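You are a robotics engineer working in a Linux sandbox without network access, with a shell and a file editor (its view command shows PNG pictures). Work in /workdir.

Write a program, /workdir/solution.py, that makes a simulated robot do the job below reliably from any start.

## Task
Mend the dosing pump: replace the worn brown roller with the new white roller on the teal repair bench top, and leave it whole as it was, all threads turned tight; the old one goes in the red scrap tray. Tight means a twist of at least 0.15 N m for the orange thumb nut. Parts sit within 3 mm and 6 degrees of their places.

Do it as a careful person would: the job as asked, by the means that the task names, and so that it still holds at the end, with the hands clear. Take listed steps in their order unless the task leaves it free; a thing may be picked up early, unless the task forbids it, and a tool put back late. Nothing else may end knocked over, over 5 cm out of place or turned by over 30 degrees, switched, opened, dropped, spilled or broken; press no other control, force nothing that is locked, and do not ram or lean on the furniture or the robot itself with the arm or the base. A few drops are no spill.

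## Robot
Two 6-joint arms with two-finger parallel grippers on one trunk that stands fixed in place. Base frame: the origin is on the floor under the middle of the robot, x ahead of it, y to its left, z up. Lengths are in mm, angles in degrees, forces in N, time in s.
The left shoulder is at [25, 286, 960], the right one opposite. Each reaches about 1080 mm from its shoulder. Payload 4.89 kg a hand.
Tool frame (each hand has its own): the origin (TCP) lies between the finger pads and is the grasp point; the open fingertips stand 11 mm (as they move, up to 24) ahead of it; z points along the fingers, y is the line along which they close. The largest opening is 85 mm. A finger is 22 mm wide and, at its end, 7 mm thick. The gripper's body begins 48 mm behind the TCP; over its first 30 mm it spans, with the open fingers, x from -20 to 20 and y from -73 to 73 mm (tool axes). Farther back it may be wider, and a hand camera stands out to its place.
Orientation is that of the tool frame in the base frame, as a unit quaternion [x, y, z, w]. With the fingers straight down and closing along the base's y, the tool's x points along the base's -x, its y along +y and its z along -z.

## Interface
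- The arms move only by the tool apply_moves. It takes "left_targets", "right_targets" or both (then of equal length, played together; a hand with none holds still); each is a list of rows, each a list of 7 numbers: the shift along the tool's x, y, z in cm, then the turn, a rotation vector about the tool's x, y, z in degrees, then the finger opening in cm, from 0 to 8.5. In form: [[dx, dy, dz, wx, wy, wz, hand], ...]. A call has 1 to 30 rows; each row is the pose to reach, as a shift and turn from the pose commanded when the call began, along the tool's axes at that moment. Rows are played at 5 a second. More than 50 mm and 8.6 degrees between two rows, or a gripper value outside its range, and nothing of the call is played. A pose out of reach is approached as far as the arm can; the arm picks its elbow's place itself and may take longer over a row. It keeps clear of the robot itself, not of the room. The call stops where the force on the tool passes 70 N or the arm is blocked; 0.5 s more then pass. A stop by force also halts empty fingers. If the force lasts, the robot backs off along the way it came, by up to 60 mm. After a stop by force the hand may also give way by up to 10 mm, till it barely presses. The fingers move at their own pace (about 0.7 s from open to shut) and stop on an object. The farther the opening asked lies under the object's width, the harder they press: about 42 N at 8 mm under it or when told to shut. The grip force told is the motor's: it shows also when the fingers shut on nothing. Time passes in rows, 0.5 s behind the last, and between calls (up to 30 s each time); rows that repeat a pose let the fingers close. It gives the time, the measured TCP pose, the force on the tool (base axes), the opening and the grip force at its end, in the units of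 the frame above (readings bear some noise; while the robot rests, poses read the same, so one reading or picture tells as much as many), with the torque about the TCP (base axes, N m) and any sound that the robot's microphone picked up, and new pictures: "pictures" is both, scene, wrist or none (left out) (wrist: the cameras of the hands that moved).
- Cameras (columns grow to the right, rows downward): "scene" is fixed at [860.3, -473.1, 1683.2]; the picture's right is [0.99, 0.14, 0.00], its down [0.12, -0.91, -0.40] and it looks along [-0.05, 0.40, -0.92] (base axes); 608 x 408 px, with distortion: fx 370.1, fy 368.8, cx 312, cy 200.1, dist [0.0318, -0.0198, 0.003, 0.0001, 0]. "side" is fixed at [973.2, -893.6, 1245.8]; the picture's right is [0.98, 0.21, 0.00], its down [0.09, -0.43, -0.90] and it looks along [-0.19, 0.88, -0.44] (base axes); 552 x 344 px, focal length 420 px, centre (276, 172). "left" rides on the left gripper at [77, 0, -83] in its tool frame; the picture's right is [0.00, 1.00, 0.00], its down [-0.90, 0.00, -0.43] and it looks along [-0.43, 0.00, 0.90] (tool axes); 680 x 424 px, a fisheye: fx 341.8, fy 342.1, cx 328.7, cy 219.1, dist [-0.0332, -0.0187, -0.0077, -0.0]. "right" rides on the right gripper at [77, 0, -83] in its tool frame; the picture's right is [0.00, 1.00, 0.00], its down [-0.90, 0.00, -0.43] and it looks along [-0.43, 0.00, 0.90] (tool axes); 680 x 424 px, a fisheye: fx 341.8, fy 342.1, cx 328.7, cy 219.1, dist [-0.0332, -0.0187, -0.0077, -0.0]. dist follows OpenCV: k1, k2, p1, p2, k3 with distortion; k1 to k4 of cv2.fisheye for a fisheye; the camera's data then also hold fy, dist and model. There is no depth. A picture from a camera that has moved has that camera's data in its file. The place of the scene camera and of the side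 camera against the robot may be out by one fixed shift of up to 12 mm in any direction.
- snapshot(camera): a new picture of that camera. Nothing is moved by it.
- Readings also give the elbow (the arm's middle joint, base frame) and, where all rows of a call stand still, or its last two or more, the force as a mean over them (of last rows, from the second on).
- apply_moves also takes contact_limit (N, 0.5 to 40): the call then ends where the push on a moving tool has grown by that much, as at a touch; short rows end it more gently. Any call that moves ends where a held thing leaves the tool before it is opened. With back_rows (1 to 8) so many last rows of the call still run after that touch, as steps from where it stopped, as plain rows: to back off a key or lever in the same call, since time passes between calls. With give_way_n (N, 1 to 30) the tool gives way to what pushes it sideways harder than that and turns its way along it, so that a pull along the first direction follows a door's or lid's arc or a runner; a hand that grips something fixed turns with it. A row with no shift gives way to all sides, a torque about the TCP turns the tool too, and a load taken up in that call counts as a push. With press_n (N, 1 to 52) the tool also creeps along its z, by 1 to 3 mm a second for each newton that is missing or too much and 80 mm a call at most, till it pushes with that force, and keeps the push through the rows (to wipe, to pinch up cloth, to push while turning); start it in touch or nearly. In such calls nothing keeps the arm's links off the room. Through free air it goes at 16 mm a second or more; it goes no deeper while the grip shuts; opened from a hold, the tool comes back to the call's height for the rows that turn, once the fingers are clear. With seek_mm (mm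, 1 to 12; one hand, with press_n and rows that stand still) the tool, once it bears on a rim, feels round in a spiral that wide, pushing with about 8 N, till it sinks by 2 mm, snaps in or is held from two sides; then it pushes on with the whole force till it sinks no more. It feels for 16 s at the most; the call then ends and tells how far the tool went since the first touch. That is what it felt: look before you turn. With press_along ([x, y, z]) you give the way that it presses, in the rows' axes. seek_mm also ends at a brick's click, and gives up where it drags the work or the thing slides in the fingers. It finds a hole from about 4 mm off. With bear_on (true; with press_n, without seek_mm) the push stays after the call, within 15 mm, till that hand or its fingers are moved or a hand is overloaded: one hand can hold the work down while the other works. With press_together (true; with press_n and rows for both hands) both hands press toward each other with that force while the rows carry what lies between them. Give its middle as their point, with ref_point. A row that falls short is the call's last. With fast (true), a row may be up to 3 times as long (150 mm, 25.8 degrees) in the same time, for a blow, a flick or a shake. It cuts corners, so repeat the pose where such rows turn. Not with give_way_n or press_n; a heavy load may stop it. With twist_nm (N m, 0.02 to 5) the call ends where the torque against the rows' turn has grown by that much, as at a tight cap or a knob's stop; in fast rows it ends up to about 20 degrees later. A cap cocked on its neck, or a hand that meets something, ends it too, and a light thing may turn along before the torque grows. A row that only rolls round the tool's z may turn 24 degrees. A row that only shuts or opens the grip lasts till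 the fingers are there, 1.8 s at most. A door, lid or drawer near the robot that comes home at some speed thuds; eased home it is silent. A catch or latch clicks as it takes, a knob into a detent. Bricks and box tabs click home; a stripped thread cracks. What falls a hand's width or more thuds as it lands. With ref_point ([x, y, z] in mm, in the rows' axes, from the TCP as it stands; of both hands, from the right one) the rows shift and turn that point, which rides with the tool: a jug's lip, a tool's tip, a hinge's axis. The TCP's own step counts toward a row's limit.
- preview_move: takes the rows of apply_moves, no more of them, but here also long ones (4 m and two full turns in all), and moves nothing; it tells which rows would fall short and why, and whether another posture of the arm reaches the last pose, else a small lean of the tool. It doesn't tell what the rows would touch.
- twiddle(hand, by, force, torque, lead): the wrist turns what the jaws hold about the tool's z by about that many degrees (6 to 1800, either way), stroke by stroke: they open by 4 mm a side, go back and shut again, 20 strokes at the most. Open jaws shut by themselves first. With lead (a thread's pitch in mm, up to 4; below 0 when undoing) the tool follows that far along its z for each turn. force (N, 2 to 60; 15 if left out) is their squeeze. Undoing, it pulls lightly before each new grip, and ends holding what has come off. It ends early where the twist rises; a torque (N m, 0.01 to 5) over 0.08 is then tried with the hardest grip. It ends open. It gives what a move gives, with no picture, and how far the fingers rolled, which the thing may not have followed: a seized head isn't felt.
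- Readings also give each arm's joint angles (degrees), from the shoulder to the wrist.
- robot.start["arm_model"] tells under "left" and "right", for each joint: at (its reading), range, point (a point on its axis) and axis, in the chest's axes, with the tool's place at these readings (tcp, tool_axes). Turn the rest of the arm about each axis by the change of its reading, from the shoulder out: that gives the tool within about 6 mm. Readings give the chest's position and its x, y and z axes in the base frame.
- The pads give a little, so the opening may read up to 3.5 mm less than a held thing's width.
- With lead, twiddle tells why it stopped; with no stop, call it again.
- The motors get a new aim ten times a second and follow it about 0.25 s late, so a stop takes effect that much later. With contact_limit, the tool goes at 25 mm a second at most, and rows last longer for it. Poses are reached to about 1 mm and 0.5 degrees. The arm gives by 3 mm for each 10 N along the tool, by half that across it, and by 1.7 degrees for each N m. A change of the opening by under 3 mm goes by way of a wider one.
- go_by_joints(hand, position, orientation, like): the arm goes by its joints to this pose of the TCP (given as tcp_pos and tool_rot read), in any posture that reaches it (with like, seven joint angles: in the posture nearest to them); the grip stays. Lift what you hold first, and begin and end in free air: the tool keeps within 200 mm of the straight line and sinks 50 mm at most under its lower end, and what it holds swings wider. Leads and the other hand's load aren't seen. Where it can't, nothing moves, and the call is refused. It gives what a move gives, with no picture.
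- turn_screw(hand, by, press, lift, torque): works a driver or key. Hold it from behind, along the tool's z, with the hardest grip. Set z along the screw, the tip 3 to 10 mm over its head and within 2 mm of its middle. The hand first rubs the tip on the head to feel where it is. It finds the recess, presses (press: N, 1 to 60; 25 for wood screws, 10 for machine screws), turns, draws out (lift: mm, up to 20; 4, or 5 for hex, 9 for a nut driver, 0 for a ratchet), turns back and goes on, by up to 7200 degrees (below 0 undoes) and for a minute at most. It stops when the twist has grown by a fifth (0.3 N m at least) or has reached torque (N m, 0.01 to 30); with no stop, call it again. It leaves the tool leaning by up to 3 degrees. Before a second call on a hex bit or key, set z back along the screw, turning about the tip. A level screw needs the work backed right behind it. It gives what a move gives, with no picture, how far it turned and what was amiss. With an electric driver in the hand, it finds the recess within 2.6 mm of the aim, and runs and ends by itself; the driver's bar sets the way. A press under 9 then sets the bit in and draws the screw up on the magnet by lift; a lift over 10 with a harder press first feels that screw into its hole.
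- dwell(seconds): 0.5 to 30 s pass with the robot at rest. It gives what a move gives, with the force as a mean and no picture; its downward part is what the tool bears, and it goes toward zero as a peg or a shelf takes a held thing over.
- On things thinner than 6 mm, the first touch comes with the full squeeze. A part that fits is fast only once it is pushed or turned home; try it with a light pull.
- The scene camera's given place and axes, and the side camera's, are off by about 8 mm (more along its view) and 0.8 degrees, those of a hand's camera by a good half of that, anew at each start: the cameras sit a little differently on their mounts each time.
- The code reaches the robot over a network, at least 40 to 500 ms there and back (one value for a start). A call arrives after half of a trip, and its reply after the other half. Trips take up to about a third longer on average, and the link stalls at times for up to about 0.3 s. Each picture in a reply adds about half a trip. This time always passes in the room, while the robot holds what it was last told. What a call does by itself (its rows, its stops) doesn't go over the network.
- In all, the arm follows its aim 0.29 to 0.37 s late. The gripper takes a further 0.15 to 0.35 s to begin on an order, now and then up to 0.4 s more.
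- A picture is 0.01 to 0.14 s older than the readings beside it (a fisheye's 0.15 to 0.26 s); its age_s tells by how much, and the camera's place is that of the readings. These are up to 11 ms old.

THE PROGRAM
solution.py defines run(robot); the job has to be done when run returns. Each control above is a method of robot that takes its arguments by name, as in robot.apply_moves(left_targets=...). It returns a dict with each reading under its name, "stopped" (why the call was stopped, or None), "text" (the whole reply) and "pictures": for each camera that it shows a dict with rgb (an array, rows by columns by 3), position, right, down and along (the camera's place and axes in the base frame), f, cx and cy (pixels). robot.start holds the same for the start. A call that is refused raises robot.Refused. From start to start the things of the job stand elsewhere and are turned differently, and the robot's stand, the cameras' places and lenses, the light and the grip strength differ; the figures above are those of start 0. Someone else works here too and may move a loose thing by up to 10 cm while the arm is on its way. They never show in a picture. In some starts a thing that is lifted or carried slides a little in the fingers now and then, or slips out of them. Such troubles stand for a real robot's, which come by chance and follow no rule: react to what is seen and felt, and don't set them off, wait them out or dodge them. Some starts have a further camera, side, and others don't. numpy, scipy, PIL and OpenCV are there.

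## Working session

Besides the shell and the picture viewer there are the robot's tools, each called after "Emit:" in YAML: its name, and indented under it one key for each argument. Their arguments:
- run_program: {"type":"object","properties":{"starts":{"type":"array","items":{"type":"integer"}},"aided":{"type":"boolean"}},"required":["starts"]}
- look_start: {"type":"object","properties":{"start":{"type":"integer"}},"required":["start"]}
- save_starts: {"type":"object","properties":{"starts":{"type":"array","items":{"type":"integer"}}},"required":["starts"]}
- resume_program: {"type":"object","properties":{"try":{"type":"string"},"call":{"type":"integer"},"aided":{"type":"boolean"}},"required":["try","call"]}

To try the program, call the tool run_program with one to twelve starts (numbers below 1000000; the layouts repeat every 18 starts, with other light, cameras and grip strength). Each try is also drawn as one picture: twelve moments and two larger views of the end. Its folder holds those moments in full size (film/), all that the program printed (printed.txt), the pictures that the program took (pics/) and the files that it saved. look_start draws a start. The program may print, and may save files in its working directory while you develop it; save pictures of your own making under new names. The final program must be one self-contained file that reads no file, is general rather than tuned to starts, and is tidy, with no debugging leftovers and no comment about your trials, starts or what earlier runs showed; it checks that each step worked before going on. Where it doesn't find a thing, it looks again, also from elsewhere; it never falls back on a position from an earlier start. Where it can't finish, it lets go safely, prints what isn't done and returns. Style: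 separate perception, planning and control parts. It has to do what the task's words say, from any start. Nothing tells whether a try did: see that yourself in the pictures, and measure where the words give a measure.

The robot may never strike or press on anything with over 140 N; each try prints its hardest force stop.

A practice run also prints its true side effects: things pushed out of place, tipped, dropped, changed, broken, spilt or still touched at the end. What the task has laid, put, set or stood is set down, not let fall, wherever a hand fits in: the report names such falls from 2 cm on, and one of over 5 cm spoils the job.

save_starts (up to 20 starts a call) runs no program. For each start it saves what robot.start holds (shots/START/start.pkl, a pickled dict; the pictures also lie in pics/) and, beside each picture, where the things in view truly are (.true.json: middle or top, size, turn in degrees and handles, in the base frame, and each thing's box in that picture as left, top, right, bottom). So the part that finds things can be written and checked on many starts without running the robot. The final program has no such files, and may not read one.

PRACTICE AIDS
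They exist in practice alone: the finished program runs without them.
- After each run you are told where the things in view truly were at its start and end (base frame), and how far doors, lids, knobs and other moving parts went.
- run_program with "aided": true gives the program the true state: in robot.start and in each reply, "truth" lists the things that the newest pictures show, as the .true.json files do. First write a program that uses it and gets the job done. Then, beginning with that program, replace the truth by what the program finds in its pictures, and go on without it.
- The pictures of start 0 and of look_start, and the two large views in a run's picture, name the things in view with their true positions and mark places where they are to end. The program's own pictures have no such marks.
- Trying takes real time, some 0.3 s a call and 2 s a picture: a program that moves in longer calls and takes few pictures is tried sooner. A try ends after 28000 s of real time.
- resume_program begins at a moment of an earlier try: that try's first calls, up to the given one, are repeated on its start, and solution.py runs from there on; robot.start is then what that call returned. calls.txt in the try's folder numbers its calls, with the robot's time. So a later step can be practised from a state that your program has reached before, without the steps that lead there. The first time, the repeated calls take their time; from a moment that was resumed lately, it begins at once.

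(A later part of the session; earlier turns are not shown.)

```bash
cd /workdir/dev; sed -n 1,330p src/4_control.py
```

```text
# ======================================================================================================================
# Control: moves of the arm, and the skills built on them
# ======================================================================================================================

# The torque at which a nut is felt to seat, the one aimed at, and the least accepted if the pads slip before that.
SEATING_TORQUE, AIMED_TORQUE, ENOUGH_TORQUE = 0.12, 0.33, 0.24
WRIST_PLAY = 0.6
NUT_OPENING, NUT_GRIP_DEPTH = 36, 6
PARKING = {'left thumb nut': (-130, -40, 0), 'right thumb nut': (105, -110, 0), 'cover': (0, -140, 0), 'rotor disc': (-125, -125, 0)}
SPARE_PARKING = (-140, 20, 0)
# Views for calibration: heading against the way out from the shoulder, lean, and shift outward and to the left.
CALIBRATION_VIEWS = ((0, 22, 0, 0), (0, 0, -45, 0), (90, 0, 0, 30), (90, -30, -15, 0), (-90, -30, -15, 0), (-90, 0, 0, -30),
                     (-160, 0, -40, 0))


class Unfinished(Exception):
    """A step can't be done."""


class Setback(Exception):
    """A step has failed in a way that another attempt may mend."""


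class Arm:
    """One arm. Every move is worked out from the pose last measured, so each one also corrects the one before."""

    def __init__(self, robot, side):
        self.robot, self.side = robot, side
        self.bias, self._idle_twist = np.zeros(3), 0.0
        self.opening = min(robot.start[f'{side}_width'], FULL_OPENING)
        self._note(robot.start)

    def _note(self, reply):
        self._reading = Pose(reply[f'{self.side}_tcp_pos'], Rotation.from_quat(reply[f'{self.side}_tool_rot']).as_matrix())
        self.width, self.roll = reply[f'{self.side}_width'], reply[f'{self.side}_joint angles'][-1]
        self.twist = reply[f'{self.side}_torque'][2] - self._idle_twist
        if self.opening > 0:
            self._idle_twist += 0.1 * self.twist
        return bool(reply['stopped'])

    @property
    def pose(self):
        return Pose(self._reading.p + self.bias, self._reading.R)

    def _play(self, steps, **options):
        """Plays poses given in the tool frame. True if the call was stopped."""
        rows = [[*map(float, step.p / 10), *map(float, rotation_vector(step.R)), self.opening / 10] for step in steps]
        return self._note(self.robot.apply_moves(**{f'{self.side}_targets': rows}, **options))

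    def follow(self, poses, stride=30, **options):
        """Moves through the poses in rows of at most the stride. True if it was stopped on the way."""
        rows = []
        for a, b in zip([self.pose, *poses], poses):
            count = 1 + int(max(length(b.p - a.p) / stride, length(rotation_vector(a.R.T @ b.R)) / 8) - 1e-6)
            rows += [a.toward(b, share) for share in np.linspace(0, 1, count + 1)[1:]]
        for first in range(0, len(rows), 27):
            part = rows[first:first + 27]
            if first:
                part.insert(0, self.pose.toward(part[0], 0.5))
            if length(part[0].p - self.pose.p) > 48 or length(rotation_vector(self.pose.R.T @ part[0].R)) > 8.5:
                return True
            if self._play([self.pose.inverse() * pose for pose in part], **options):
                return True
        return False

    def feel(self, goal, limit, stride=1.5):
        """Creeps toward the goal. True if it touched something. A turn within the wrist's play is left out."""
        if length(rotation_vector(self.pose.R.T @ goal.R)) < WRIST_PLAY:
            goal = Pose(goal.p + (goal.axis - self.pose.axis) * fingertip(self.width), self.pose.R)
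        return self.follow([goal], stride, contact_limit=limit)

    def grip(self, opening):
        self.opening = float(np.clip(opening, 0, FULL_OPENING))
        self._play([Pose()])

    def spin(self, angle, pivot=np.zeros(3), pitch=0.0, step=23.9, **options):
        """Rolls about the tool's z through the pivot, advancing along a thread of that pitch. True if it was stopped."""
        angles = np.linspace(0, angle, 2 + int(abs(angle) / step))[1:]
        return self._play([Pose(pivot - turned(Z, a) @ pivot + pitch * a / 360 * Z, turned(Z, a)) for a in angles], **options)

    def press(self, **options):
        """Pushes straight down with a light, steady force."""
        self._play([Pose()] * 4, press_n=8, press_along=[float(v) for v in -self.pose.R[2]], **options)

    def seek(self):
        """Presses, and feels round for the hole or pin below."""
        self.press(seek_mm=4)

    def look(self, mount):
        self._note(self.robot.dwell(seconds=0.5))
        view = View(self.robot.snapshot(camera=self.side)['pictures'][self.side], mount, self.width)
        self.bias += 0.2 * np.clip(view.tool.p - self.pose.p, -2, 2)
        return view


class Worker:
    """The skills of the job. Each checks its own result, and raises Setback or Unfinished if it has failed."""

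    def __init__(self, robot):
        self.robot, self.arm = robot, Arm(robot, 'right')
        self.kinematics = Kinematics(robot.start, 'right')
        self.mount, self.scene = np.zeros(6), None
        self.load = self.held = None

    # Moving and looking

    def planner(self, without=None):
        return Planner(self.kinematics, self.scene.relief(without), self.scene.pump.pose)

    def check_load(self):
        """Raises Setback if the part has left the fingers."""
        if self.load and self.arm.width < self.load.shape.width / 2:
            part, self.load = self.load, None
            part.last_seen = self.arm.pose.p
            raise Setback(f'the {part.name} slipped out of the fingers')

    def travel(self, goal, opening=None):
        arm = self.arm
        carried = [*finger_solids(round(arm.width))]
        if self.load:
            carried.append(self.held.apply(self.load.shape.points))
        elif opening is not None:
            arm.opening = min(opening, FULL_OPENING)
            carried += finger_solids(round(arm.opening))
        stride = 22 if self.load else 32
        for _ in range(3):
            stopped = arm.follow(self.planner().path(arm.pose, goal, carried, stride), stride + 3)
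            self.check_load()
            if stopped:
                arm.follow([arm.pose.raised(30)])
            elif length(arm.pose.p - goal.p) < 4 and length(rotation_vector(arm.pose.R.T @ goal.R)) < 1.5:
                return
        raise Setback('the hand could not get where it was going')

    def look(self):
        view = self.arm.look(self.mount)
        self.check_load()
        if self.scene:
            self.scene.bench.add_view(view)
        return view

    def look_from(self, tool):
        self.travel(tool, FULL_OPENING)
        return self.look()

    def fixed_view(self, camera='scene'):
        return View(self.robot.snapshot(camera=camera)['pictures'][camera])

    def overview(self, point):
        """Pictures of a wide stretch of bench around the point, one after the other."""
        return (self.look_from(tool) for tool in self.planner().viewpoints(point, 190))

    def watch_pump(self, view):
        """Follows the pump in that view, and returns how far it has moved. Raises Setback if it had to be found again."""
        before = self.scene.pump.pose
        if self.scene.track_pump(view):
            return length(self.scene.pump.pose.p - before.p)
        self.arm.follow([self.arm.pose.raised(50)])
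        if not any(self.scene.find_pump(view) for view in self.overview(before.p + 40 * Z)):
            raise Unfinished('the pump is out of sight')
        raise Setback('the pump was not where it had been')

    # Getting to know the bench

    def withdraw_left_arm(self):
        """Draws the idle hand back in front of its own shoulder, where it is in nobody's way."""
        left = Arm(self.robot, 'left')
        home = Kinematics(self.robot.start, 'left').shoulder + (420, 10, 120)
        left.follow([Pose([*left.pose.p[:2], max(left.pose.p[2], home[2])], left.pose.R), Pose(home, left.pose.R)], 40)

    def first_views(self):
        """Ever more pictures in which the pump may show: from the fixed cameras, then from a sweep of the hand."""
        yield self.fixed_view()
        if 'side' in self.robot.start['pictures']:
            yield self.fixed_view('side')
        for heading in (0, -25, 25, 50):
            way = turned(Z, heading) @ X
            self.arm.follow([Pose(self.kinematics.shoulder + 560 * way + 130 * Z, pointing_down(heading, 15))])
            yield self.look()
            yield self.fixed_view()

    def survey(self):
        """Finds the pump, calibrates the hand camera on it, maps the bench and finds the tray and the new roller."""
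        self.withdraw_left_arm()
        first, rough = next(((view, pose) for view in self.first_views() for pose in [spot_pump(view)] if pose), (None, None))
        if rough is None:
            raise Unfinished('the pump is nowhere to be seen')
        scene = self.scene = Scene(rough)
        scene.bench.add_view(first)
        scene.find_tray(first)
        high, near = next(((view, pose) for view in self.overview(rough.p + 50 * Z) for pose in [spot_pump(view)] if pose), (None, None))
        if near is None:
            raise Unfinished('the hand camera does not find the pump')
        scene.place_pump(near)
        outward = self.kinematics.outward(near.p)
        views = [high]
        for heading, lean, out, left in CALIBRATION_VIEWS:
            R = pointing_down(outward + heading, lean)
            tool = Pose(near.p + (NUT_SEAT + NUT_TOP) * Z + turned(Z, outward) @ (out, left, 0) - 62 * R[:, 2], R)
            if self.kinematics.reaches(tool, near.p[2]):
                views.append(self.look_from(tool))
        self.mount, pump, misfit = calibrate(views, near, scene.pump_outline())
        if len(views) < 5 or misfit > 0.8:
            raise Unfinished('the hand camera could not be calibrated on the pump')
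        scene = self.scene = Scene(pump)
        first.pose = Pose(first.pose.p + pump.p - rough.p, first.pose.R)
        for view in (first, *views):
            scene.bench.add_view(view)
        if not (scene.find_tray(high) or scene.find_tray(first)):
            self.search_tray()
        found = [view.at_height(pixel, pump.p[2] + 13) for view in (first, high) for pixel in scene.sightings(scene.new_roller, view)]
        scene.new_roller.last_seen = next((point for point in found if scene.plausible(point)), pump.p)
        self.search(scene.new_roller)

    def ring_of_stations(self):
        pump = self.scene.pump.pose
        return [pump.apply(turned(Z, angle) @ X * radius + 10 * Z) for radius in (170, 330) for angle in (-90, -150, -30, 180, 0)]

    def search_tray(self):
        scene = self.scene
        stations = ([scene.tray.pose.p] if scene.tray.pose else []) + self.ring_of_stations()
        if not any(scene.find_tray(view) for station in stations for view in self.overview(station)):
            raise Unfinished('the scrap tray is nowhere to be seen')

    def stations(self, part):
        """Where to look for a part: where it was last, where the fixed camera shows something like it, then all round."""
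        scene = self.scene
        level = scene.bench.level
        yield np.r_[part.last_seen[:2], level + (50 if scene.over_pump(part.last_seen) else 12)]
        view = self.fixed_view()
        found = [view.at_height(pixel, level + 12) for pixel in scene.sightings(part, view)]
        yield from sorted(filter(scene.plausible, found), key=lambda point: length(point - part.last_seen))[:3]
        yield scene.pump.pose.p + 50 * Z
        yield from self.ring_of_stations()

    def search(self, part):
        """Finds a part in whatever pose it has come to rest."""
        part.pose, part.mounted = None, False
        if part.shape.colour == 'pale' and self.feel_for(part):
            return
        for station in self.stations(part):
            for _ in range(3):
                views = [self.look_from(tool) for tool in self.planner().viewpoints(station, 70)]
                pose = self.scene.recognise(part, views) if len(views) == 2 else None
                if pose is None:
                    break
                middle = pose.apply(part.shape.middle)
                if length(middle - station) < 50:
                    return self.scene.note_found(part, pose)
                station = middle
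        raise Unfinished(f'the {part.name} is nowhere to be seen')

    def height_above_seat(self, part):
        """Presses on a part's seat with the fingertips, either side of what stands up through it. None if it is empty."""
        pump, shape = self.scene.pump.pose, part.shape
        opening = 30 if shape is COVER else 8
        top = (pump * part.seat).apply(shape.points[:, 2].max() * Z)
        tool = Pose(top + fingertip(opening) * Z, pointing_down(pump.yaw + 90 if shape is COVER else bearing(pump.p - top)))
        self.travel(tool.raised(shape.entry + 15), opening)
        self.arm.feel(tool.raised(-4), 6)
        height = self.arm.pose.p[2] - tool.p[2]
        self.arm.follow([tool.raised(shape.entry + 15)], 12)
        return height if height > -2.5 else None

    def feel_for(self, part):
        """A pale part hardly shows against the pump, so one lost over its seat is felt for. True if it is there."""
        if not part.seat or length((part.last_seen - (self.scene.pump.pose * part.seat).p)[:2]) > 25:
            return False
        height = self.height_above_seat(part)
        if height is not None:
            self.scene.mount(part, height if height > 2 else 0)
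        return height is not None

    def lose_track(self, part, why):
        part.last_seen, part.pose, part.mounted = part.pose.p, None, False
        raise Setback(f'the {part.name} {why}')

    # Picking up and setting down

    def descend(self, goal, limit=6):
        """Comes down onto the goal in stages, each correcting the last. True if something was in the way."""
        for height, stride in ((9, 5), (3, 3), (0, 2)):
            if self.arm.pose.p[2] > goal.p[2] + height + 1 and self.arm.feel(goal.raised(height), limit, stride):
                return True
        return False

    def take(self, part, tool, opening):
        """Looks once more, grips the part and lifts it free."""
        arm, scene, shape, planned = self.arm, self.scene, part.shape, part.pose
        self.travel(tool.raised(28), opening)
        view = self.look()
        if part.mounted:
            self.watch_pump(view)
        elif not scene.confirm(part, view):
            self.lose_track(part, 'was not where it had been')
        tool = part.pose * planned.inverse() * tool
        blocked = self.descend(tool)
        if not blocked:
            arm.grip(0)
        if blocked or abs(arm.width - shape.width) > 4:
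            arm.grip(opening)
            arm.feel(arm.pose.raised(30), 10, 5)
            if part.mounted and blocked:
                raise Setback(f'the fingers did not get round the {part.name}')
            self.lose_track(part, 'could not be gripped')
        standing = not part.mounted and part.pose.tilt < 1
        if standing:
            scene.confirm(part, self.look())
        self.hold(part, arm.pose.inverse() * part.pose)
        self.lift(shape.entry + 5)

    def hold(self, part, held):
        """Notes the part as the hand's load. The fingers have centred it between them."""
        held.p[1] -= held.apply(np.mean(part.shape.band) * Z)[1]
        self.load, self.held = part, held
        part.last_seen, part.pose, part.mounted = part.pose.p, None, False

    def lift(self, height):
        goal = self.arm.pose.raised(height)
        for limit in (8, 12, 16):
            touched = self.arm.feel(goal, limit, 4)
            self.check_load()
            if not touched:
                return
        raise Unfinished(f'the {self.load.name} does not come free')

    def release(self, spare=12):
        """Lets go of the load where it is and rises clear of it."""
        part, arm = self.load, self.arm
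        part.pose, self.load = arm.pose * self.held, None
```

```bash
cd /workdir/dev; sed -n 330,700p src/4_control.py; cat src/5_job.py; cat harness.py inject.py
```

```text
        part.pose, self.load = arm.pose * self.held, None
        arm.grip(part.shape.width + spare)
        arm.follow([arm.pose.raised(30)], 12)

    def lower(self, tool):
        """Lowers the load until it is borne. False if it met something well above the ground."""
        arm = self.arm
        if not arm.feel(tool.raised(5), 3, 4):
            self.check_load()
            arm.feel(tool.raised(-5), 2.5, 1.2)
        self.check_load()
        return arm.pose.p[2] < tool.p[2] + 14

    def wished_spot(self, part):
        return self.scene.pump.pose.apply(PARKING.get(part.name, SPARE_PARKING))

    def park(self, tilt=0):
        """Sets the load down on bare bench."""
        part, planner = self.load, self.planner()
        plans = (planner.on_bench(part, self.held, self.wished_spot(part), t) for t in (tilt, 0, 10, 25, 50, 90))
        tool = next(filter(None, plans), None)
        if tool is None:
            raise Unfinished(f'there is no room for the {part.name}')
        self.travel(tool.raised(22))
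        self.lower(tool)
        self.release()
        pose, level = part.pose, self.scene.bench.level
        if pose.tilt < 10:
            part.pose = Pose([*pose.p[:2], level], swing(pose.axis, Z) @ pose.R)
        if pose.tilt >= 10 or not self.scene.confirm(part, self.look()):
            part.last_seen = pose.p
            self.search(part)

    def fetch(self, part, *next_places):
        """Takes the part so that it can go on to one of the places, first setting it upright or in the open if need be."""
        for _ in range(5):
            planner = self.planner(without=part)
            for place in next_places:
                grasp = planner.grasp(part, lambda held: place(planner, held))
                if grasp:
                    return self.take(part, *grasp)
            for tilt in (0, max(part.pose.tilt - 90, 20), part.pose.tilt):
                grasp = planner.grasp(part, lambda held: planner.on_bench(part, held, self.wished_spot(part), tilt))
                if grasp:
                    self.take(part, *grasp)
                    self.park(tilt)
                    break
            else:
                break
        raise Unfinished(f'there is no way to grip the {part.name}')

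    def persist(self, part, attempt, done):
        """Makes attempts with the part until done() holds, finding it again or setting it down after each setback."""
        for _ in range(12):
            try:
                if self.load is None and part.pose is None:
                    self.search(part)
                if self.load is None and done():
                    return
                attempt()
            except Setback as setback:
                print(f'Trying again: {setback}.')
        raise Unfinished(f'the {part.name} gave too much trouble')

    # Taking the pump apart

    def take_off(self, part):
        """Moves a part from the pump to the bench."""
        def attempt():
            if part.shape is NUT and part.mounted:
                self.unscrew(part)
            if self.load is None:
                self.fetch(part, lambda planner, held: planner.on_bench(part, held, self.wished_spot(part)))
            self.park()

        self.persist(part, attempt, lambda: not self.scene.over_pump(part.pose.apply(part.shape.middle), part.shape.width / 2))

    def view_of_rotor(self):
        view = self.look_from(self.planner().viewpoints(self.scene.pump.pose.p + DISC_SEAT * Z, 70)[0])
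        self.watch_pump(view)
        return view

    def retried(self, action):
        for _ in range(3):
            try:
                return action()
            except Setback as setback:
                print(f'Trying again: {setback}.')
        raise Unfinished('the pump could not be examined')

    def measure_rotor(self):
        """Reads the rotor's angle from the holes in its disc."""
        view, disc = self.view_of_rotor(), self.scene.disc
        pose = best_fit(DISC, [disc.pose * Pose(R=turned(Z, spin)) for spin in range(0, 120, 15)], [view], gates=(8, 3))
        if match(DISC, pose, view) < GOOD_MATCH - 0.2 or length(pose.p - disc.pose.p) > 3:
            raise Setback('the rotor disc did not show clearly')
        self.scene.turn_rotor(wrapped(pose.yaw - disc.pose.yaw, 120))

    def identify_worn_roller(self):
        view, scene = self.view_of_rotor(), self.scene
        worn = max(scene.rollers, key=lambda roller: brown_share(view, roller.pose))
        if brown_share(view, worn.pose) < 0.5:
            raise Setback('no brown roller showed on the rotor')
        worn.name, worn.shape, scene.new_roller.seat = 'worn roller', BROWN_ROLLER, worn.seat
        return worn

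    def scrap(self, part):
        """Sets the part down in the tray."""
        scene, placed = self.scene, []

        def in_tray(planner, held, tilts=(0, 90, 30, 60)):
            return next(filter(None, (planner.in_tray(part, held, scene.tray.pose, tilt) for tilt in tilts)), None)

        def attempt():
            if self.load is None:
                as_it_lies = (0,) if part.pose.tilt < 45 else (90,)
                self.fetch(part, lambda planner, held: in_tray(planner, held, as_it_lies), in_tray)
            tool, expected = in_tray(self.planner(), self.held), scene.tray.pose.p
            if tool is None:
                raise Unfinished('the tray is out of reach')
            self.travel(tool.raised(36))
            if not scene.find_tray(self.look()):
                self.search_tray()
            if length(scene.tray.pose.p - expected) > 8:
                raise Setback('the tray was not where it had been')
            if not self.lower(tool):
                self.lift(25)
                raise Setback('something was in the way in the tray')
            self.release(spare=10)
            view = self.look()
            scene.find_tray(view)
            if not any(scene.in_tray(view.at_height(pixel, scene.bench.level + 15)) for pixel in scene.sightings(part, view)):
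                self.lose_track(part, 'did not show in the tray')
            placed.append(True)

        self.persist(part, attempt, lambda: bool(placed) and scene.in_tray(part.pose.apply(part.shape.middle)))

    # Putting it together

    def has_slid(self, view):
        """Checks the load's place in the fingers, and takes the new one if it has changed."""
        shape = self.load.shape
        held, score = in_hand(shape, self.held, view)
        change = self.held.inverse() * held
        slid = length(change.p) > 3 or length(rotation_vector(change.R)) > 5
        if slid and score > 0.85:
            self.held = held
            return True
        return False

    def insert(self, part):
        """Brings the held part over its pins and down onto its seat. A nut stops where its thread begins."""
        arm, shape = self.arm, part.shape
        stop = THREAD_LENGTH if shape is NUT else 0

        def seated():
            tool = self.planner().on_seat(part, self.held)
            if tool is None:
                self.park()
                raise Setback(f'the {part.name} did not sit well in the fingers')
            return tool

        self.has_slid(self.look())
        self.travel(seated().raised(shape.entry + 12))
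        view = self.look()
        if self.watch_pump(view) > 5:
            raise Setback('the pump had moved')
        if shape.colour != 'pale':
            self.has_slid(view)
        tool = seated()
        bottom = tool.p[2] + stop

        def creep():
            arm.feel(arm.pose.raised(bottom - 3 - arm.pose.p[2]), 4)

        self.descend(tool.raised(shape.entry + 2), limit=4)
        for push in (creep, arm.press, creep, arm.seek):
            self.check_load()
            if arm.pose.p[2] > bottom + 1.5:
                push()
        self.check_load()
        height = arm.pose.p[2] - bottom
        if not -3 < height < max(2.5, shape.entry - 12):
            self.lift(shape.entry + 8 - height)
            self.park()
            raise Setback(f'the {part.name} did not go onto its seat')
        return height

    def put_on(self, part):
        """Moves a part from the bench onto its seat in the pump, and makes sure that it is home."""
        home = []

        def attempt():
            if not part.mounted:
                if self.load is None:
                    self.fetch(part, lambda planner, held: planner.on_seat(part, held))
                rise = self.insert(part)
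                if part.shape is NUT:
                    rise = self.start_thread(part)
                self.release(spare=9)
                self.scene.mount(part, rise if rise > 1.5 else 0)
            if part.shape is NUT:
                self.tighten(part)
            elif part.shape is DISC:
                self.check_seated(part)
            elif part.rise:
                self.press_home(part)
            self.scene.mount(part)
            home.append(True)

        self.persist(part, attempt, lambda: bool(home))

    def check_seated(self, part):
        view = self.look()
        self.watch_pump(view)
        seat = self.scene.pump.pose * part.seat
        pose = fit(part.shape, seat, [view], np.diag([0.4, 0.4, 5, 0, 0, 0])[:3])
        if match(part.shape, pose, view) < GOOD_MATCH - 0.2 or pose.p[2] > seat.p[2] + 2.5:
            self.lose_track(part, 'did not show on its seat')

    def press_home(self, part):
        height = self.height_above_seat(part)
        if height is None:
            self.lose_track(part, 'was not on its seat')
        if height > 2:
            self.scene.mount(part, height)
            self.take_off(part)
            raise Setback(f'the {part.name} did not go down onto its seat')

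    # Threads

    def reach_round(self, nut, roll):
        """Lowers the open fingers round a nut on its stud, with the wrist at that roll."""
        def tool():
            height = np.mean(NUT.band) - NUT_GRIP_DEPTH + fingertip(NUT.width)
            return self.kinematics.with_roll(nut.pose.p + height * Z, -Z, roll)

        self.travel(tool().raised(25), NUT_OPENING)
        self.watch_pump(self.look())
        if self.descend(tool()):
            self.arm.feel(tool().raised(30), 10, 5)
            self.lose_track(nut, 'was not where it had been')

    def regrip(self, nut, roll):
        """Turns the wrist to that roll with the fingers open round the nut, and grips it."""
        arm = self.arm
        if abs(roll - arm.roll) > 5:
            arm.grip(NUT_OPENING)
            arm.spin(roll - arm.roll)
        arm.grip(0)
        if abs(arm.width - NUT.width) > 3:
            arm.grip(NUT_OPENING)
            arm.feel(arm.pose.raised(30), 10, 5)
            self.lose_track(nut, 'could not be gripped')

    def stroke(self, nut, way, **options):
        """Turns a nut on (way 1) or off (way -1) through the wrist's whole range. True if the turn was stopped."""
        self.regrip(nut, -way * WRIST_RANGE)
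        before = self.arm.roll
        stopped = self.arm.spin(way * WRIST_RANGE - before, pitch=THREAD_PITCH, **options)
        self.scene.mount(nut, np.clip(nut.rise - THREAD_PITCH * (self.arm.roll - before) / 360, 0, THREAD_LENGTH + 1))
        return stopped

    def comes_off(self):
        """A light pull on the gripped nut. True if it followed."""
        start = self.arm.pose.p[2]
        self.arm.feel(self.arm.pose.raised(5), 4)
        return self.arm.pose.p[2] - start > 2.5 or self.arm.width < NUT.width / 2

    def unscrew(self, nut):
        """Undoes the nut, stroke by stroke, and ends holding it clear of the stud."""
        self.reach_round(nut, WRIST_RANGE)
        for _ in range(12):
            self.stroke(nut, -1)
            held = self.arm.pose.inverse() * nut.pose
            if nut.rise > THREAD_LENGTH - 0.2 and self.comes_off():
                self.hold(nut, held)
                return self.lift(NUT.entry - 3)
        raise Unfinished(f'the {nut.name} does not come off')

    def start_thread(self, nut):
        """Turns the held nut on its stud until a light pull no longer lifts it. Returns how far up it still is."""
        arm = self.arm
        before = arm.roll
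        arm.spin(WRIST_RANGE - before, self.held.apply(NUT_TOP * Z) * (1, 1, 0), THREAD_PITCH, twist_nm=SEATING_TORQUE)
        turn = arm.roll - before
        if self.comes_off():
            self.lift(NUT.entry)
            raise Setback(f'the {nut.name} did not catch the thread')
        return THREAD_LENGTH - THREAD_PITCH * turn / 360

    def tighten(self, nut):
        """Runs the nut down its stud, pulls it tight and lets go."""
        self.reach_round(nut, -WRIST_RANGE)
        tight = any(self.stroke(nut, 1, twist_nm=SEATING_TORQUE) and self.pull_tight(nut) for _ in range(10))
        self.arm.grip(NUT_OPENING)
        self.arm.follow([self.arm.pose.raised(30)], 12)
        if not tight:
            raise Unfinished(f'the {nut.name} does not come tight')

    def pull_tight(self, nut):
        """Turns the gripped nut on in small steps. False if the torque doesn't build up."""
        arm, torques = self.arm, []
        if arm.roll > WRIST_RANGE - 80:
            self.regrip(nut, 0)
        while len(torques) < 12 and max(torques, default=0) < AIMED_TORQUE:
            arm.spin(6, step=2.1)
            torques.append(arm.twist)
        return max(torques) >= AIMED_TORQUE or sorted(torques)[-2] >= ENOUGH_TORQUE

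    # Leaving

    def stand_back(self):
        """Sets down whatever is still held and takes the hand clear of the bench."""
        arm = self.arm
        if self.load:
            try:
                self.park()
            except (Setback, Unfinished):
                pass
        if arm.opening < arm.width + 5:
            arm.grip(arm.width + 10)
        if self.scene:
            way = turned(Z, self.kinematics.outward(arm.pose.p)) @ X
            arm.follow([arm.pose.raised(40)])
            home = np.r_[(self.kinematics.shoulder + 620 * way)[:2], self.scene.bench.level + 300]
            self.travel(self.kinematics.with_roll(home, -Z, arm.roll), FULL_OPENING)


# ======================================================================================================================
# The job
# ======================================================================================================================

def steps(worker):
    """Does the job, naming each step before it begins."""
    yield 'find the pump, the tray and the new roller'
    worker.survey()
    scene = worker.scene
    for part in (*scene.nuts, scene.cover):
        yield f'take off the {part.name}'
        worker.take_off(part)
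    yield 'take off the rotor disc'
    worker.retried(worker.measure_rotor)
    worker.take_off(scene.disc)
    yield 'put the worn roller in the scrap tray'
    worker.scrap(worker.retried(worker.identify_worn_roller))
    for part in (scene.new_roller, scene.disc, scene.cover, *scene.nuts):
        yield f'fit the {part.name}'
        worker.put_on(part)


def run(robot):
    worker, step = Worker(robot), None
    try:
        for step in steps(worker):
            print(f'Next: {step}.')
        print('The pump is mended.')
    except (Unfinished, Setback, robot.Refused) as trouble:
        print(f'Not done: "{step}" and the steps after it, because {trouble}.')
    try:
        worker.stand_back()
    except (Setback, robot.Refused) as trouble:
        print(f'The hand has stopped short of its resting place: {trouble}.')


# ---- development harness ----
import pickle as _pickle, time as _time, functools as _ft, traceback as _tb
_LOG = []
_STATE = {'n': 0, 'truth': None, 'worker': None, 't': 0}
def _log(*a):
    with open('log.txt', 'a') as f: print(*a, file=f)
def _r(v, n=1): return np.round(np.asarray(v, float), n).tolist()
_print = print
def print(*a, **k):
    _print(*a, **k) if not k and not str(a[0]).startswith('Next') else _print(*a, **k) if k else None
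    if not k: _log('##', _STATE['n'], f"t={_STATE['t']}", *a)
_NAMES = {'thumb nut': 'orange thumb nut', 'cover': 'clear pump cover', 'rotor disc': 'blue rotor disc', 'worn roller': 'worn brown roller', 'white roller': 'white roller'}
def _compare():
    w, t = _STATE['worker'], _STATE['truth']
    if not t or not w or not w.scene: return
    _STATE['truth'] = None
    out = []
    for part in w.scene.parts:
        pose = w.arm.pose * w.held if part is w.load else part.pose
        name = next((v for k, v in _NAMES.items() if part.name.endswith(k)), None)
        c = [x for x in t if x['name'] == name]
        if pose is None or not c: continue
        mid = pose.apply(part.shape.middle + (0.5 * Z if part.shape is NUT else 0))
        x = min(c, key=lambda x: length(mid - x['centre']))
        if length(mid - x['centre']) > 60 or (part is not w.load and length((mid - w.arm.pose.p)[:2]) > 45): continue
        out.append(f"{'HELD ' if part is w.load else ''}{part.name} err {_r(mid - x['centre'])} yaw {wrapped(pose.yaw - x['yaw'], part.shape.symmetry or 1e-3):.1f} tilt {pose.tilt:.1f}/{x['tilt']}")
    _log('      ~', '; '.join(out), '| pump', _r(w.scene.pump.pose.p), round(w.scene.pump.pose.yaw, 2), 'bias', _r(w.arm.bias, 2))
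class _Proxy:
    def __init__(s, robot): s._robot, s.start, s.Refused = robot, robot.start, robot.Refused
    def __getattr__(s, name):
        def call(**kw):
            if name != 'snapshot': _compare()
            _HOOK(s, name, kw)
            _STATE['n'] += 1
            opts = {k: (_r(v, 2) if k == 'press_along' else v) for k, v in kw.items() if not k.endswith('targets')}
            rows = kw.get('right_targets') or kw.get('left_targets')
            try: r = getattr(s._robot, name)(**kw)
            except s.Refused as e:
                _log(_STATE['n'], 'REFUSED', name, e, rows and _r(rows, 2)); raise
            if name == 'snapshot':
                t = r.get('truth'); _STATE['truth'] = t['things'] if isinstance(t, dict) else t
                _STATE['pics'] = _STATE.get('pics', 0) + 1
                pic = dict(r['pictures'][kw['camera']]); pic['rgb'] = cv2.imencode('.png', pic['rgb'])[1]
                w = _STATE['worker']
                _pickle.dump(dict(tag=kw['camera'], pic=pic, truth=_STATE['truth'], p=w.arm.pose.p, R=w.arm.pose.R, w=w.arm.width, mount=w.mount, pump=w.scene and (w.scene.pump.pose.p, w.scene.pump.pose.R)), open(f"s{_STATE['n']:03d}_{kw['camera']}.pkl", 'wb'))
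                _log(_STATE['n'], 'snapshot', kw['camera'])
            else:
                _STATE['t'] = r['t']
                _log(_STATE['n'], f"t={r['t']}", name[:5], (len(rows), _r(rows[-1], 2)) if rows else '', opts or '', '->', r['right_tcp_pos'], 'J7', r['right_joint angles'][-1], 'w', r['right_width'], 'F', r['right_contact_force'], 'T', r['right_torque'], ('STOP ' + r['stopped'][:110]) if r['stopped'] else '', *[l[:200] for l in r['text'].split('\n') if l.startswith(('sound', 'heard', 'note', 'seek'))])
            return r
        return call
def _HOOK(proxy, name, kw): pass
def _traced(cls, name):
    f = getattr(cls, name)
    @_ft.wraps(f)
    def g(self, *a, **k):
        _log('  >', name, *[getattr(x, 'name', None) or (_r(x.p) if isinstance(x, Pose) else round(x, 2) if isinstance(x, (int, float)) else '') for x in a])
        t0 = _time.process_time(); out = f(self, *a, **k)
        if name in ('grasp', 'recognise', 'confirm', 'track_pump', 'has_slid', 'twist', 'insert', 'find_tray', 'pull_tight', 'comes_off', 'find_pump', 'height_above_seat'):
            _log('  <', name, (_r(out.p), _r(out.axis, 2)) if isinstance(out, Pose) else (_r(out[0].p), _r(out[0].axis, 2), out[1]) if isinstance(out, tuple) else out, f'cpu {_time.process_time() - t0:.1f}')
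        return out
    setattr(cls, name, g)
for _c, _ns in ((Worker, 'search take park insert lift lower release stroke reach_round pull_tight press_home has_slid comes_off start_thread check_seated height_above_seat'), (Planner, 'grasp'), (Scene, 'recognise confirm track_pump find_tray find_pump'), (Arm, 'twist')):
    for _n in _ns.split():
        if hasattr(_c, _n): _traced(_c, _n)
_calibrate, _in_hand, _match = calibrate, in_hand, match
def calibrate(*a):
    out = _calibrate(*a); _log('  calibrate', len(a[0]), _r(out[0], 2), _r(out[1].p, 2), round(out[1].yaw, 2), round(out[2], 2)); _print('cal', _r(out[0], 2), _r(out[1].p, 2), round(out[1].yaw, 2), round(out[2], 2)); return out
def in_hand(shape, held, view):
    out = _in_hand(shape, held, view); _log('    in_hand', _r(out[0].p - held.p), _r(rotation_vector(out[0].R @ held.R.T))); return out
def match(*a):
    out = _match(*a); _log('    match', a[0].colour, round(out, 2)); return out
_init, _run = Worker.__init__, run
def _init2(self, robot): _STATE['worker'] = self; _init(self, robot)
Worker.__init__ = _init2
def run(robot):
    t0 = _time.time()
    try: _run(_Proxy(robot))
    except Exception: _log(_tb.format_exc()); _print(_tb.format_exc()[-900:])
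    _print('calls', _STATE['n'], 'pics', _STATE.get('pics'), 'sim', _STATE['t'], 'wall', round(_time.time() - t0), 'cpu', round(_time.process_time()))

# ---- injected drops (development only) ----
_INJ = {'load': None, 'left': None, 'done': set(), 'rng': None, 'step': ''}
_P_DROP, _P_EARLY = 0.75, 0.6
_play = Arm._play
def _play2(self, steps, **options):
    w = _STATE['worker']
    if _INJ['rng'] is None: _INJ['rng'] = np.random.default_rng(int(abs(sum(self.robot.start['right_tcp_pos'])) * 10 + float(self.robot.start['pictures']['scene']['rgb'].mean()) * 1000))
    rng, load = _INJ['rng'], getattr(w, 'load', None)
    if load is not _INJ['load']:
        _INJ['load'], _INJ['left'] = load, None
        key = load and (load.name, w.scene.new_roller.seat is None, w.scene.new_roller.mounted)
        if load and key not in _INJ['done']:
            _INJ['done'].add(key)
            if rng.random() < _P_DROP: _INJ['left'] = rng.uniform(6, 45) if rng.random() < _P_EARLY else rng.uniform(45, 260)
    if load and _INJ['left'] is not None and self.side == 'right' and 'twist_nm' not in options and 'press_n' not in options:
        way = np.cumsum([length(b.p - a.p) for a, b in zip([Pose(), *steps], steps)])
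        if way[-1] > _INJ['left']:
            k = int(np.searchsorted(way, _INJ['left'])); before = ([Pose(), *steps])[k]
            last = before.toward(steps[k], 1 - (way[k] - _INJ['left']) / max(length(steps[k].p - before.p), 1e-6))
            _INJ['left'] = None
            _play(self, [*steps[:k], last], **options)
            self.opening = self.width + 6; _play(self, [Pose()]); self.opening = 0; _play(self, [Pose()])
            print(f'INJECTED drop of {load.name} at', _r(w.scene.pump.pose.inverse().apply((self.pose * w.held).p)), 'width', self.width)
            return True
        _INJ['left'] -= way[-1]
    return _play(self, steps, **options)
Arm._play = _play2
```

```bash
cd /workdir/dev; cat data.py vis.py v1.py; ls data; cat fake.py
```

```text
import pickle, glob, cv2, numpy as np
def load(run, n):
    f = glob.glob(f'/workdir/dev/data/{run}/s{n:03d}_*.pkl')[0]
    d = pickle.load(open(f, 'rb')); d['pic']['rgb'] = cv2.imdecode(d['pic']['rgb'], 1); d['n'] = n; d['run'] = run
    return d
def find(run, tag):
    return [load(run, int(f.split('/')[-1][1:4])) for f in sorted(glob.glob(f'/workdir/dev/data/{run}/s???_{tag}.pkl'))]
def sheet(ims, cols, out='/workdir/dev/m1.png', labels=None):
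    ims = [np.ascontiguousarray(i) for i in ims]
    if labels:
        for i, l in zip(ims, labels): cv2.putText(i, str(l), (3, 12), 0, 0.42, (255, 255, 0), 1)
    h = max(i.shape[0] for i in ims); w = max(i.shape[1] for i in ims)
    ims = [cv2.copyMakeBorder(i, 0, h - i.shape[0], 0, w - i.shape[1], 0) for i in ims]
    while len(ims) % cols: ims.append(ims[0] * 0)
    cv2.imwrite(out, np.vstack([np.hstack(ims[i:i + cols]) for i in range(0, len(ims), cols)])[..., ::-1])
from main import *
def overlay(view, items, centre=None, half=110, zoom=3, edges=None):
    im = np.clip(view.rgb,0,255).astype(np.uint8)
    h,w = im.shape[:2]
    if centre is None: centre = view.pixels(items[0][1].apply(items[0][0].middle))[0]
    x0,y0 = int(np.clip(centre[0]-half,0,w-2*half)), int(np.clip(centre[1]-half,0,max(h-2*half,0)))
    big = cv2.resize(im[y0:y0+2*half, x0:x0+2*half], None, fx=zoom, fy=zoom, interpolation=cv2.INTER_CUBIC)
    to = lambda p: np.round(((p-[x0,y0])+0.5)*zoom-0.5).astype(np.int32)
    for it in items:
        shape,pose=it[:2]; col=it[2] if len(it)>2 else (255,0,255)
        for s in [*shape.solids,*shape.holes]:
            cv2.polylines(big,[cv2.convexHull(to(view.pixels(pose.apply(s))))],True,col,1)
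    if edges:
        for p in to(view.pixels(view.pose.apply(view.edges(edges)*100))): cv2.circle(big,tuple(int(a) for a in p),1,(255,255,0),-1)
    return big[::-1,::-1]
from main import *
from data import *
import re
def V(r): return View(r['pic'], r['mount'], r['w'])
for run in ('r9_0','r9_4','r9_8','r9_15'):
    for f in sorted(glob.glob(f'data/{run}/s???_right.pkl')):
        r=pickle.load(open(f,'rb'))
        if not r['truth'] or not r['pump']: continue
        c=[x for x in r['truth'] if x['name']=='blue rotor disc']
        if not c: continue
        x=c[0]; n=int(f[-13:-10])
        if length((np.array(x['centre'])-r['p'])[:2])>15: continue
        if any(t['name']=='clear pump cover' and t['centre'][2]>800 for t in r['truth']): continue
        r=load(run,n); v=V(r)
        pose=Pose(np.array(x['centre'])-10.5*Z, turned(Z,x['yaw']))
        if r['w']<20:
            h0=v.tool.inverse()*pose; h,s=in_hand(DISC,h0,v); print(run,n,'hand',np.round(h.p-h0.p,1),np.round(rotation_vector(h.R@h0.R.T),1),round(s,2))
        else:
            p=fit(DISC,pose,[v]); q=fit(DISC,pose,[v],np.array([[0.2,0,0,0,0,0],[0,0.2,0,0,0,0],[0,0,5,0,0,0]]))
            print(run,n,'level',np.round(p.p-pose.p,1),round(p.yaw-pose.yaw,1),round(match(DISC,p,v),2),'z',np.round(q.p-pose.p,1)[2], round(pose.p[2]))
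r11_22
r11_23
r11_24
r11_25
r7_0
r7_15
r7_4
r7_5
r8_1
r8_10
r8_11
r8_12
r8_13
r8_2
r8_3
r8_5
r8_6
r8_7
r8_8
r8_9
r9_0
r9_15
r9_4
r9_8
"""Kinematic stand-in for the simulator: finds logic errors only."""
import pickle, json, glob, sys, time, numpy as np, cv2
import main
from main import *
class Refused(Exception): pass
TEAL=(85,165,165)
class Obj:
    def __init__(s,name,shape,pose,col): s.name,s.shape,s.pose,s.col=name,shape,pose,col; s.rise=None
class Fake:
    Refused=Refused
    def __init__(s,n,seed=0,drops=(),verbose=False):
        s.rng=np.random.default_rng(seed); s.verbose=verbose
        s.start=st=pickle.load(open(f'/workdir/shots/{n}/start.pkl','rb'))
        th=json.load(open(glob.glob(f'/workdir/shots/{n}/pics/*scene.true.json')[0]))['things']
        c=[x for x in th if x['name']=='blue rotor disc'][0]['centre']
        s.pump=P=Pose([c[0],c[1],740],turned(Z,-45))
        t=[x for x in th if x['name']=='scrap'][0]; s.tray=Pose([*t['top'][:2],740],turned(Z,t['yaw']))
        w=[x for x in th if x['name']=='white roller' and x['centre'][2]<770][0]['centre']
        O=(240,140,50); W=(225,225,225)
        s.objs=[Obj('nut',NUT,P*Pose((k*56,0,74)),O) for k in (-1,1)]+[Obj('cover',COVER,P*Pose(65*Z),(130,150,155)),Obj('disc',DISC,P*Pose(59*Z),(50,80,190)),
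            Obj('worn',BROWN_ROLLER,P*Pose(PINS[0]+33*Z),(110,70,30)),Obj('w1',WHITE_ROLLER,P*Pose(PINS[1]+33*Z),W),Obj('w2',WHITE_ROLLER,P*Pose(PINS[2]+33*Z),W),Obj('white',WHITE_ROLLER,Pose([w[0],w[1],740]),W)]
        for o in s.objs[:2]: o.rise=-20/360
        s.tool={k:Pose(st[k+'_tcp_pos'],Rotation.from_quat(st[k+'_tool_rot']).as_matrix()) for k in ('left','right')}
        s.kin=Kinematics(st,'right'); s.roll=st['right_joint angles'][-1]
        s.width=85.; s.load=None; s.t=0; s.calls=0; s.pics=0; s.mount=s.rng.normal(0,1,6)*[3,3,3,.3,.3,.3]; s.drops=list(drops); s.lifts=0; s.carried=0; s.warn={}; s.seeks=0
    def W(s,k):
        s.warn[k]=s.warn.get(k,0)+1
        if s.warn[k]==1: print('   !!',k,'call',s.calls,np.round(s.tool['right'].p))
    def reply(s,stopped=None):
        r={'stopped':stopped,'text':'','t':s.t}
        for k,T in s.tool.items():
            r[k+'_tcp_pos']=np.round(T.p,1).tolist(); r[k+'_tool_rot']=np.round(Rotation.from_matrix(T.R).as_quat(),3).tolist()
            r[k+'_width']=s.width if k=='right' else 85; r[k+'_joint angles']=[0]*6+[s.roll]; r[k+'_contact_force']=[0,0,0]; r[k+'_grasp_force']=0
            r[k+'_torque']=[0,0,s.torque()+s.rng.normal(0,.03)]
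        return r
    def torque(s): return max(0,-s.load.rise*360*.013) if s.load and s.load.rise is not None else 0
    def dwell(s,seconds): s.t+=seconds; s.calls+=1; return s.reply()
    def seats(s,o):
        P=s.pump
        if o.shape is NUT: return [(P*Pose((k*56,0,80))).p for k in (-1,1)]
        if o.shape is COVER: return [(P*Pose(65*Z)).p]
        if o.shape is DISC: return [(P*Pose(59*Z)).p]
        return [(P*Pose(PINS[0]+33*Z)).p]
    def ground(s,pts,skip=()):
        """height of true world under points"""
        h=np.full(len(pts),740.)
        sol=[s.pump.apply(x) for x in PUMP.bulk+PIN_SOLIDS]+[s.tray.apply(x) for x in TRAY_BULK]+[o.pose.apply(x) for o in s.objs if o not in skip for x in o.shape.bulk]
        lo,hi=pts.min(0),pts.max(0)
        for x in sol:
            if (x[:,:2].max(0)<lo[:2]).any() or (x[:,:2].min(0)>hi[:2]).any() or x[:,2].max()<lo[2]-3: continue
            H=x[cv2.convexHull(x[:,:2].astype(np.float32),returnPoints=False)[:,0],:2]
            nrm=unit((np.roll(H,-1,0)-H)[:,::-1]*(1,-1)); ins=(pts[:,:2]@nrm.T-(H*nrm).sum(1)).max(1)<0
            h[ins]=np.maximum(h[ins],x[:,2].max())
        return h
    def pen(s,T,tol=.9):
        """penetration of hand and load"""
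        near=[o for o in s.objs if o is s.load]
        pts=T.apply(np.vstack([*finger_solids(round(s.width)),HAND_BODY])); d=(s.ground(pts,near)-pts[:,2]).max()
        o=s.load
        if o and o.rise is None:
            pose=T*s.held; q=pose.apply(o.shape.points)
            seat=min(s.seats(o),key=lambda p:length((p-pose.p)[:2])); e=length((seat-pose.p)[:2])
            if e<tol and pose.tilt<4 or (pose.p[2]<seat[2]+o.shape.entry-6*(o.shape is NUT)-1.5 and e<2): d=max(d,seat[2]-pose.p[2])
            elif e<5: d=max(d,seat[2]+o.shape.entry-6*(o.shape is NUT)-pose.p[2])
            else: d=max(d,(s.ground(q,near)-q[:,2]).max())
        return d
    def set_grip(s,g):
        T=s.tool['right']
        if s.load and g>s.load.shape.width:
            o=s.load; s.load=None
            if o.rise is None: s.settle(o)
        if not s.load and g<s.width:
            for o in s.objs:
                h=T.inverse()*o.pose; b=h.apply(np.outer(np.linspace(*o.shape.band,9),Z))
                if g<o.shape.width<s.width+1 and ((abs(b[:,0])<11)&(b[:,2]<fingertip(o.shape.width))&(b[:,2]>-14)&(abs(b[:,1])<(s.width-o.shape.width)/2+1)).any():
                    dy=h.apply(np.mean(o.shape.band)*Z)[1]
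                    if abs(dy)>1.2: s.W(f'off-centre grip {o.name}')
                    if o.rise is None: h.p[1]-=dy; o.pose=T*h; s.lifts+=1; s.carried=0
                    s.load,s.held=o,h; break
        s.width=s.load.shape.width-.5 if s.load else g
    def settle(s,o,attitude=None):
        if attitude is not None: o.pose=Pose(o.pose.p+np.r_[s.rng.normal(0,15,2),0],turned(Z,s.rng.uniform(0,360))@turned(Y,attitude))
        seat=min(s.seats(o),key=lambda p:length((p-o.pose.p)[:2]))
        if length((seat-o.pose.p)[:2])<1.2 and o.pose.tilt<5: z=o.pose.p[2]-seat[2]
        else:
            t=o.pose.tilt; k=min((0,90,180),key=lambda a:abs(a-t)); mid=o.pose.apply(o.shape.middle)
            R=turned(unit(np.cross(Z,o.pose.axis)),k-t)@o.pose.R; o.pose=Pose(mid-R@o.shape.middle,R)
            q=o.pose.apply(o.shape.points); z=q[:,2].min()-s.ground(q*[1,1,0]+700*Z,[o]).max()
        if z>3 and attitude is None: s.W(f'fall {o.name} {z:.0f}')
        o.pose=o.pose.raised(-z)
    def apply_moves(s,left_targets=None,right_targets=None,contact_limit=None,twist_nm=None,press_n=None,seek_mm=None,press_along=None):
        s.calls+=1; side='left' if left_targets else 'right'; rows=np.array(left_targets or right_targets); T0=s.tool[side]
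        if not 1<=len(rows)<=30: raise Refused(f'{len(rows)} rows')
        poses=[T0*Pose(r[:3]*10,turned(r[3:6])) for r in rows]
        for a,b in zip([T0,*poses],poses):
            rv=rotation_vector(a.R.T@b.R)
            if length(a.p-b.p)>50 or length(rv)>(24 if length(rv[:2])<.01 else 8.6): raise Refused(f'row too long {length(a.p-b.p):.0f} {rv}')
        if rows[:,6].max()>8.5 or rows[:,6].min()<0: raise Refused('grip')
        s.t+=.7+.2*len(rows)
        if side=='left': s.tool[side]=poses[-1]; return s.reply()
        if press_n and not seek_mm: return s.reply()
        if seek_mm:
            s.seeks+=1; s.t+=10; pose=T0*s.held; seat=min(s.seats(s.load),key=lambda p:length((p-pose.p)[:2]))
            if length((seat-pose.p)[:2])<4.5: s.tool[side]=Pose(T0.p+seat-pose.p,T0.R); s.load.pose=s.tool[side]*s.held
            return s.reply('seek')
        for b,row in zip(poses,rows):
            s.set_grip(row[6]*10); a=s.tool[side]
            if not s.kin.reaches(b,720) and length(s.kin._wrist(b.p,b.axis)[0]-s.kin.shoulder)>s.kin.span-2: s.W('out of reach'); return s.reply()
            n=1+int(max(length(b.p-a.p)/(0.5 if contact_limit else 12),length(rotation_vector(a.R.T@b.R))/(3 if twist_nm else 30)))
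            for k in range(1,n+1):
                T=a.toward(b,k/n); prev=s.tool[side]
                droll=wrapped(s.kin.roll(T)-s.kin.roll(prev))
                if abs(s.roll+droll)>175: s.W('roll limit'); return s.reply()
                o=s.load; dr=rotation_vector(prev.R.T@T.R)[2]
                if o and o.shape is NUT:
                    seat=min(s.seats(o),key=lambda p:length((p-o.pose.p)[:2]))
                    if o.rise is None and dr>1 and length(o.pose.p-seat)<1.5: o.rise=6
                    if o.rise is not None:
                        o.rise-=dr/360; o.pose=Pose(seat+(max(o.rise,0)-6)*Z,o.pose.R)
                        if o.rise>=6 and dr<0: o.rise=None; s.held=T.inverse()*o.pose; s.lifts+=1; s.carried=0
                        elif o.rise<-.25: s.W('stripped')
                        elif (T*s.held).p[2]>o.pose.p[2]+1.3+0*o.rise and dr<1 and dr>-1:
                            if not contact_limit: s.W('pulled threaded nut')
                            return s.reply('contact')
                d=s.pen(T) if T.p[2]<900 else -1
                if d>(.6 if contact_limit else 2.5) and d>s.pen(prev)+.01 and T.p[2]<prev.p[2]+.3*length(T.p-prev.p):
                    if not contact_limit: s.W('collision')
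                    return s.reply('contact')
                s.tool[side]=T; s.roll+=droll
                if o and o.rise is None:
                    o.pose=T*s.held; s.carried+=length(T.p-prev.p)
                    for dp in s.drops:
                        if dp[0]==s.lifts and s.carried>dp[1]:
                            s.drops.remove(dp); s.load=None; s.width=0; s.settle(o,dp[2]); print('   ** dropped',o.name,np.round(s.pump.inverse().apply(o.pose.p)),round(o.pose.tilt)); return s.reply('left the tool')
                if twist_nm and s.torque()>twist_nm: return s.reply('twist')
        T=s.tool[side]; s.tool[side]=T.nudged(s.rng.normal(0,1,6)*[.15,.15,.1,.03,.03,.03])
        if s.load and s.load.rise is None: s.load.pose=s.tool[side]*s.held
        return s.reply()
    def snapshot(s,camera):
        s.pics+=1; s.calls+=1; pic=dict(s.start['pictures'][camera]); T=s.tool['right']
        if camera=='right':
            C=T*CAMERA_ON_HAND; pic.update(position=C.p,right=C.R[:,0],down=C.R[:,1],along=C.R[:,2])
        v=View(pic,s.mount if camera=='right' else np.zeros(6)); P=s.pump
        im=np.full((v.rgb.shape[0]*2,v.rgb.shape[1]*2,3),TEAL,np.uint8)
        def draw(pts,col):
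            px=v.pixels(pts); cv2.fillConvexPoly(im,cv2.convexHull(np.round((px*2+.5)*8).astype(np.int32)),col,8,3)
        def dense(x):
            if len(x)>200: return x[::1]
            return x
        def hullpts(x):
            return np.vstack([x]+[x*(1-t)+np.roll(x,k,0)*t for t in (.25,.5,.75) for k in (1,len(x)//8,len(x)//4,len(x)//2)])
        draw(hullpts(s.tray.apply(TRAY.solids[0])),(200,40,35))
        low=[o for o in s.objs if o.pose.p[2]<758 and o is not s.load and not main.Scene.over_pump(type('S',(),{'pump':Thing('p',PUMP,P)}),o.pose.p)]
        def thing(o):
            if o.shape is COVER and o.pose.p[2]>780 and o is not s.load: return draw(o.pose.apply(block((-68,-40),(-28,28),(0,9))),o.col),draw(o.pose.apply(block((40,68),(-28,28),(0,9))),o.col)
            for x in o.shape.solids: draw(o.pose.apply(x),o.col)
            if o.pose.axis@(v.pose.p-o.pose.p)>0:
                for x in o.shape.holes: draw(o.pose.apply(x),(200,200,200) if o.shape is NUT else (20,20,20))
        for o in low: thing(o)
        for x,col in zip(PUMP.solids,((205,205,205),(235,235,235),(70,70,75),(70,70,75))): draw(hullpts(P.apply(x)),col)
        draw(P.apply(block((-44,44),(-47,52),(27,27),step=10)),(45,45,48)); draw(P.apply(LABEL+block((-25,25),(-13,13),(0,0))),(240,240,70))
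        for o in sorted([o for o in s.objs if o not in low],key=lambda o:o.pose.p[2]): thing(o)
        if camera=='right':
            for x in finger_solids(round(s.width)): draw(T.apply(x*[.95,1,1]),(45,45,45))
        pic['rgb']=np.clip(cv2.resize(im,None,fx=.5,fy=.5,interpolation=cv2.INTER_AREA)+s.rng.normal(0,1.5,v.rgb.shape),0,255).astype(np.uint8)
        s.last=pic['rgb']
        return {'stopped':None,'pictures':{camera:pic}}
    def verdict(s):
        P=s.pump.inverse(); o={x.name+str(i):x for i,x in enumerate(s.objs)}
        ok=[x.rise is not None and -x.rise*360*.013>.15 for x in s.objs[:2]]+[length(P.apply(s.objs[i].pose.p)-q)<2 for i,q in ((2,65*Z),(3,59*Z),(7,PINS[0]+33*Z))]+[(abs(s.tray.inverse().apply(s.objs[4].pose.p))<(62,47,30)).all()]
        return all(ok),[int(k) for k in ok]
if __name__=='__main__':
    for n in map(int,sys.argv[1].split(',')):
        f=Fake(n,seed=n,drops=eval(sys.argv[2]) if len(sys.argv)>2 else ()); t0=time.time()
        try: main.run(f)
        finally:
            if hasattr(f,'last'): cv2.imwrite('m1.png',f.last[::-1,::-1,::-1])
            print('==',n,f.verdict(),f.warn,'sim',round(f.t),'calls',f.calls,'pics',f.pics,'seeks',f.seeks,'cpu',round(time.time()-t0))
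```

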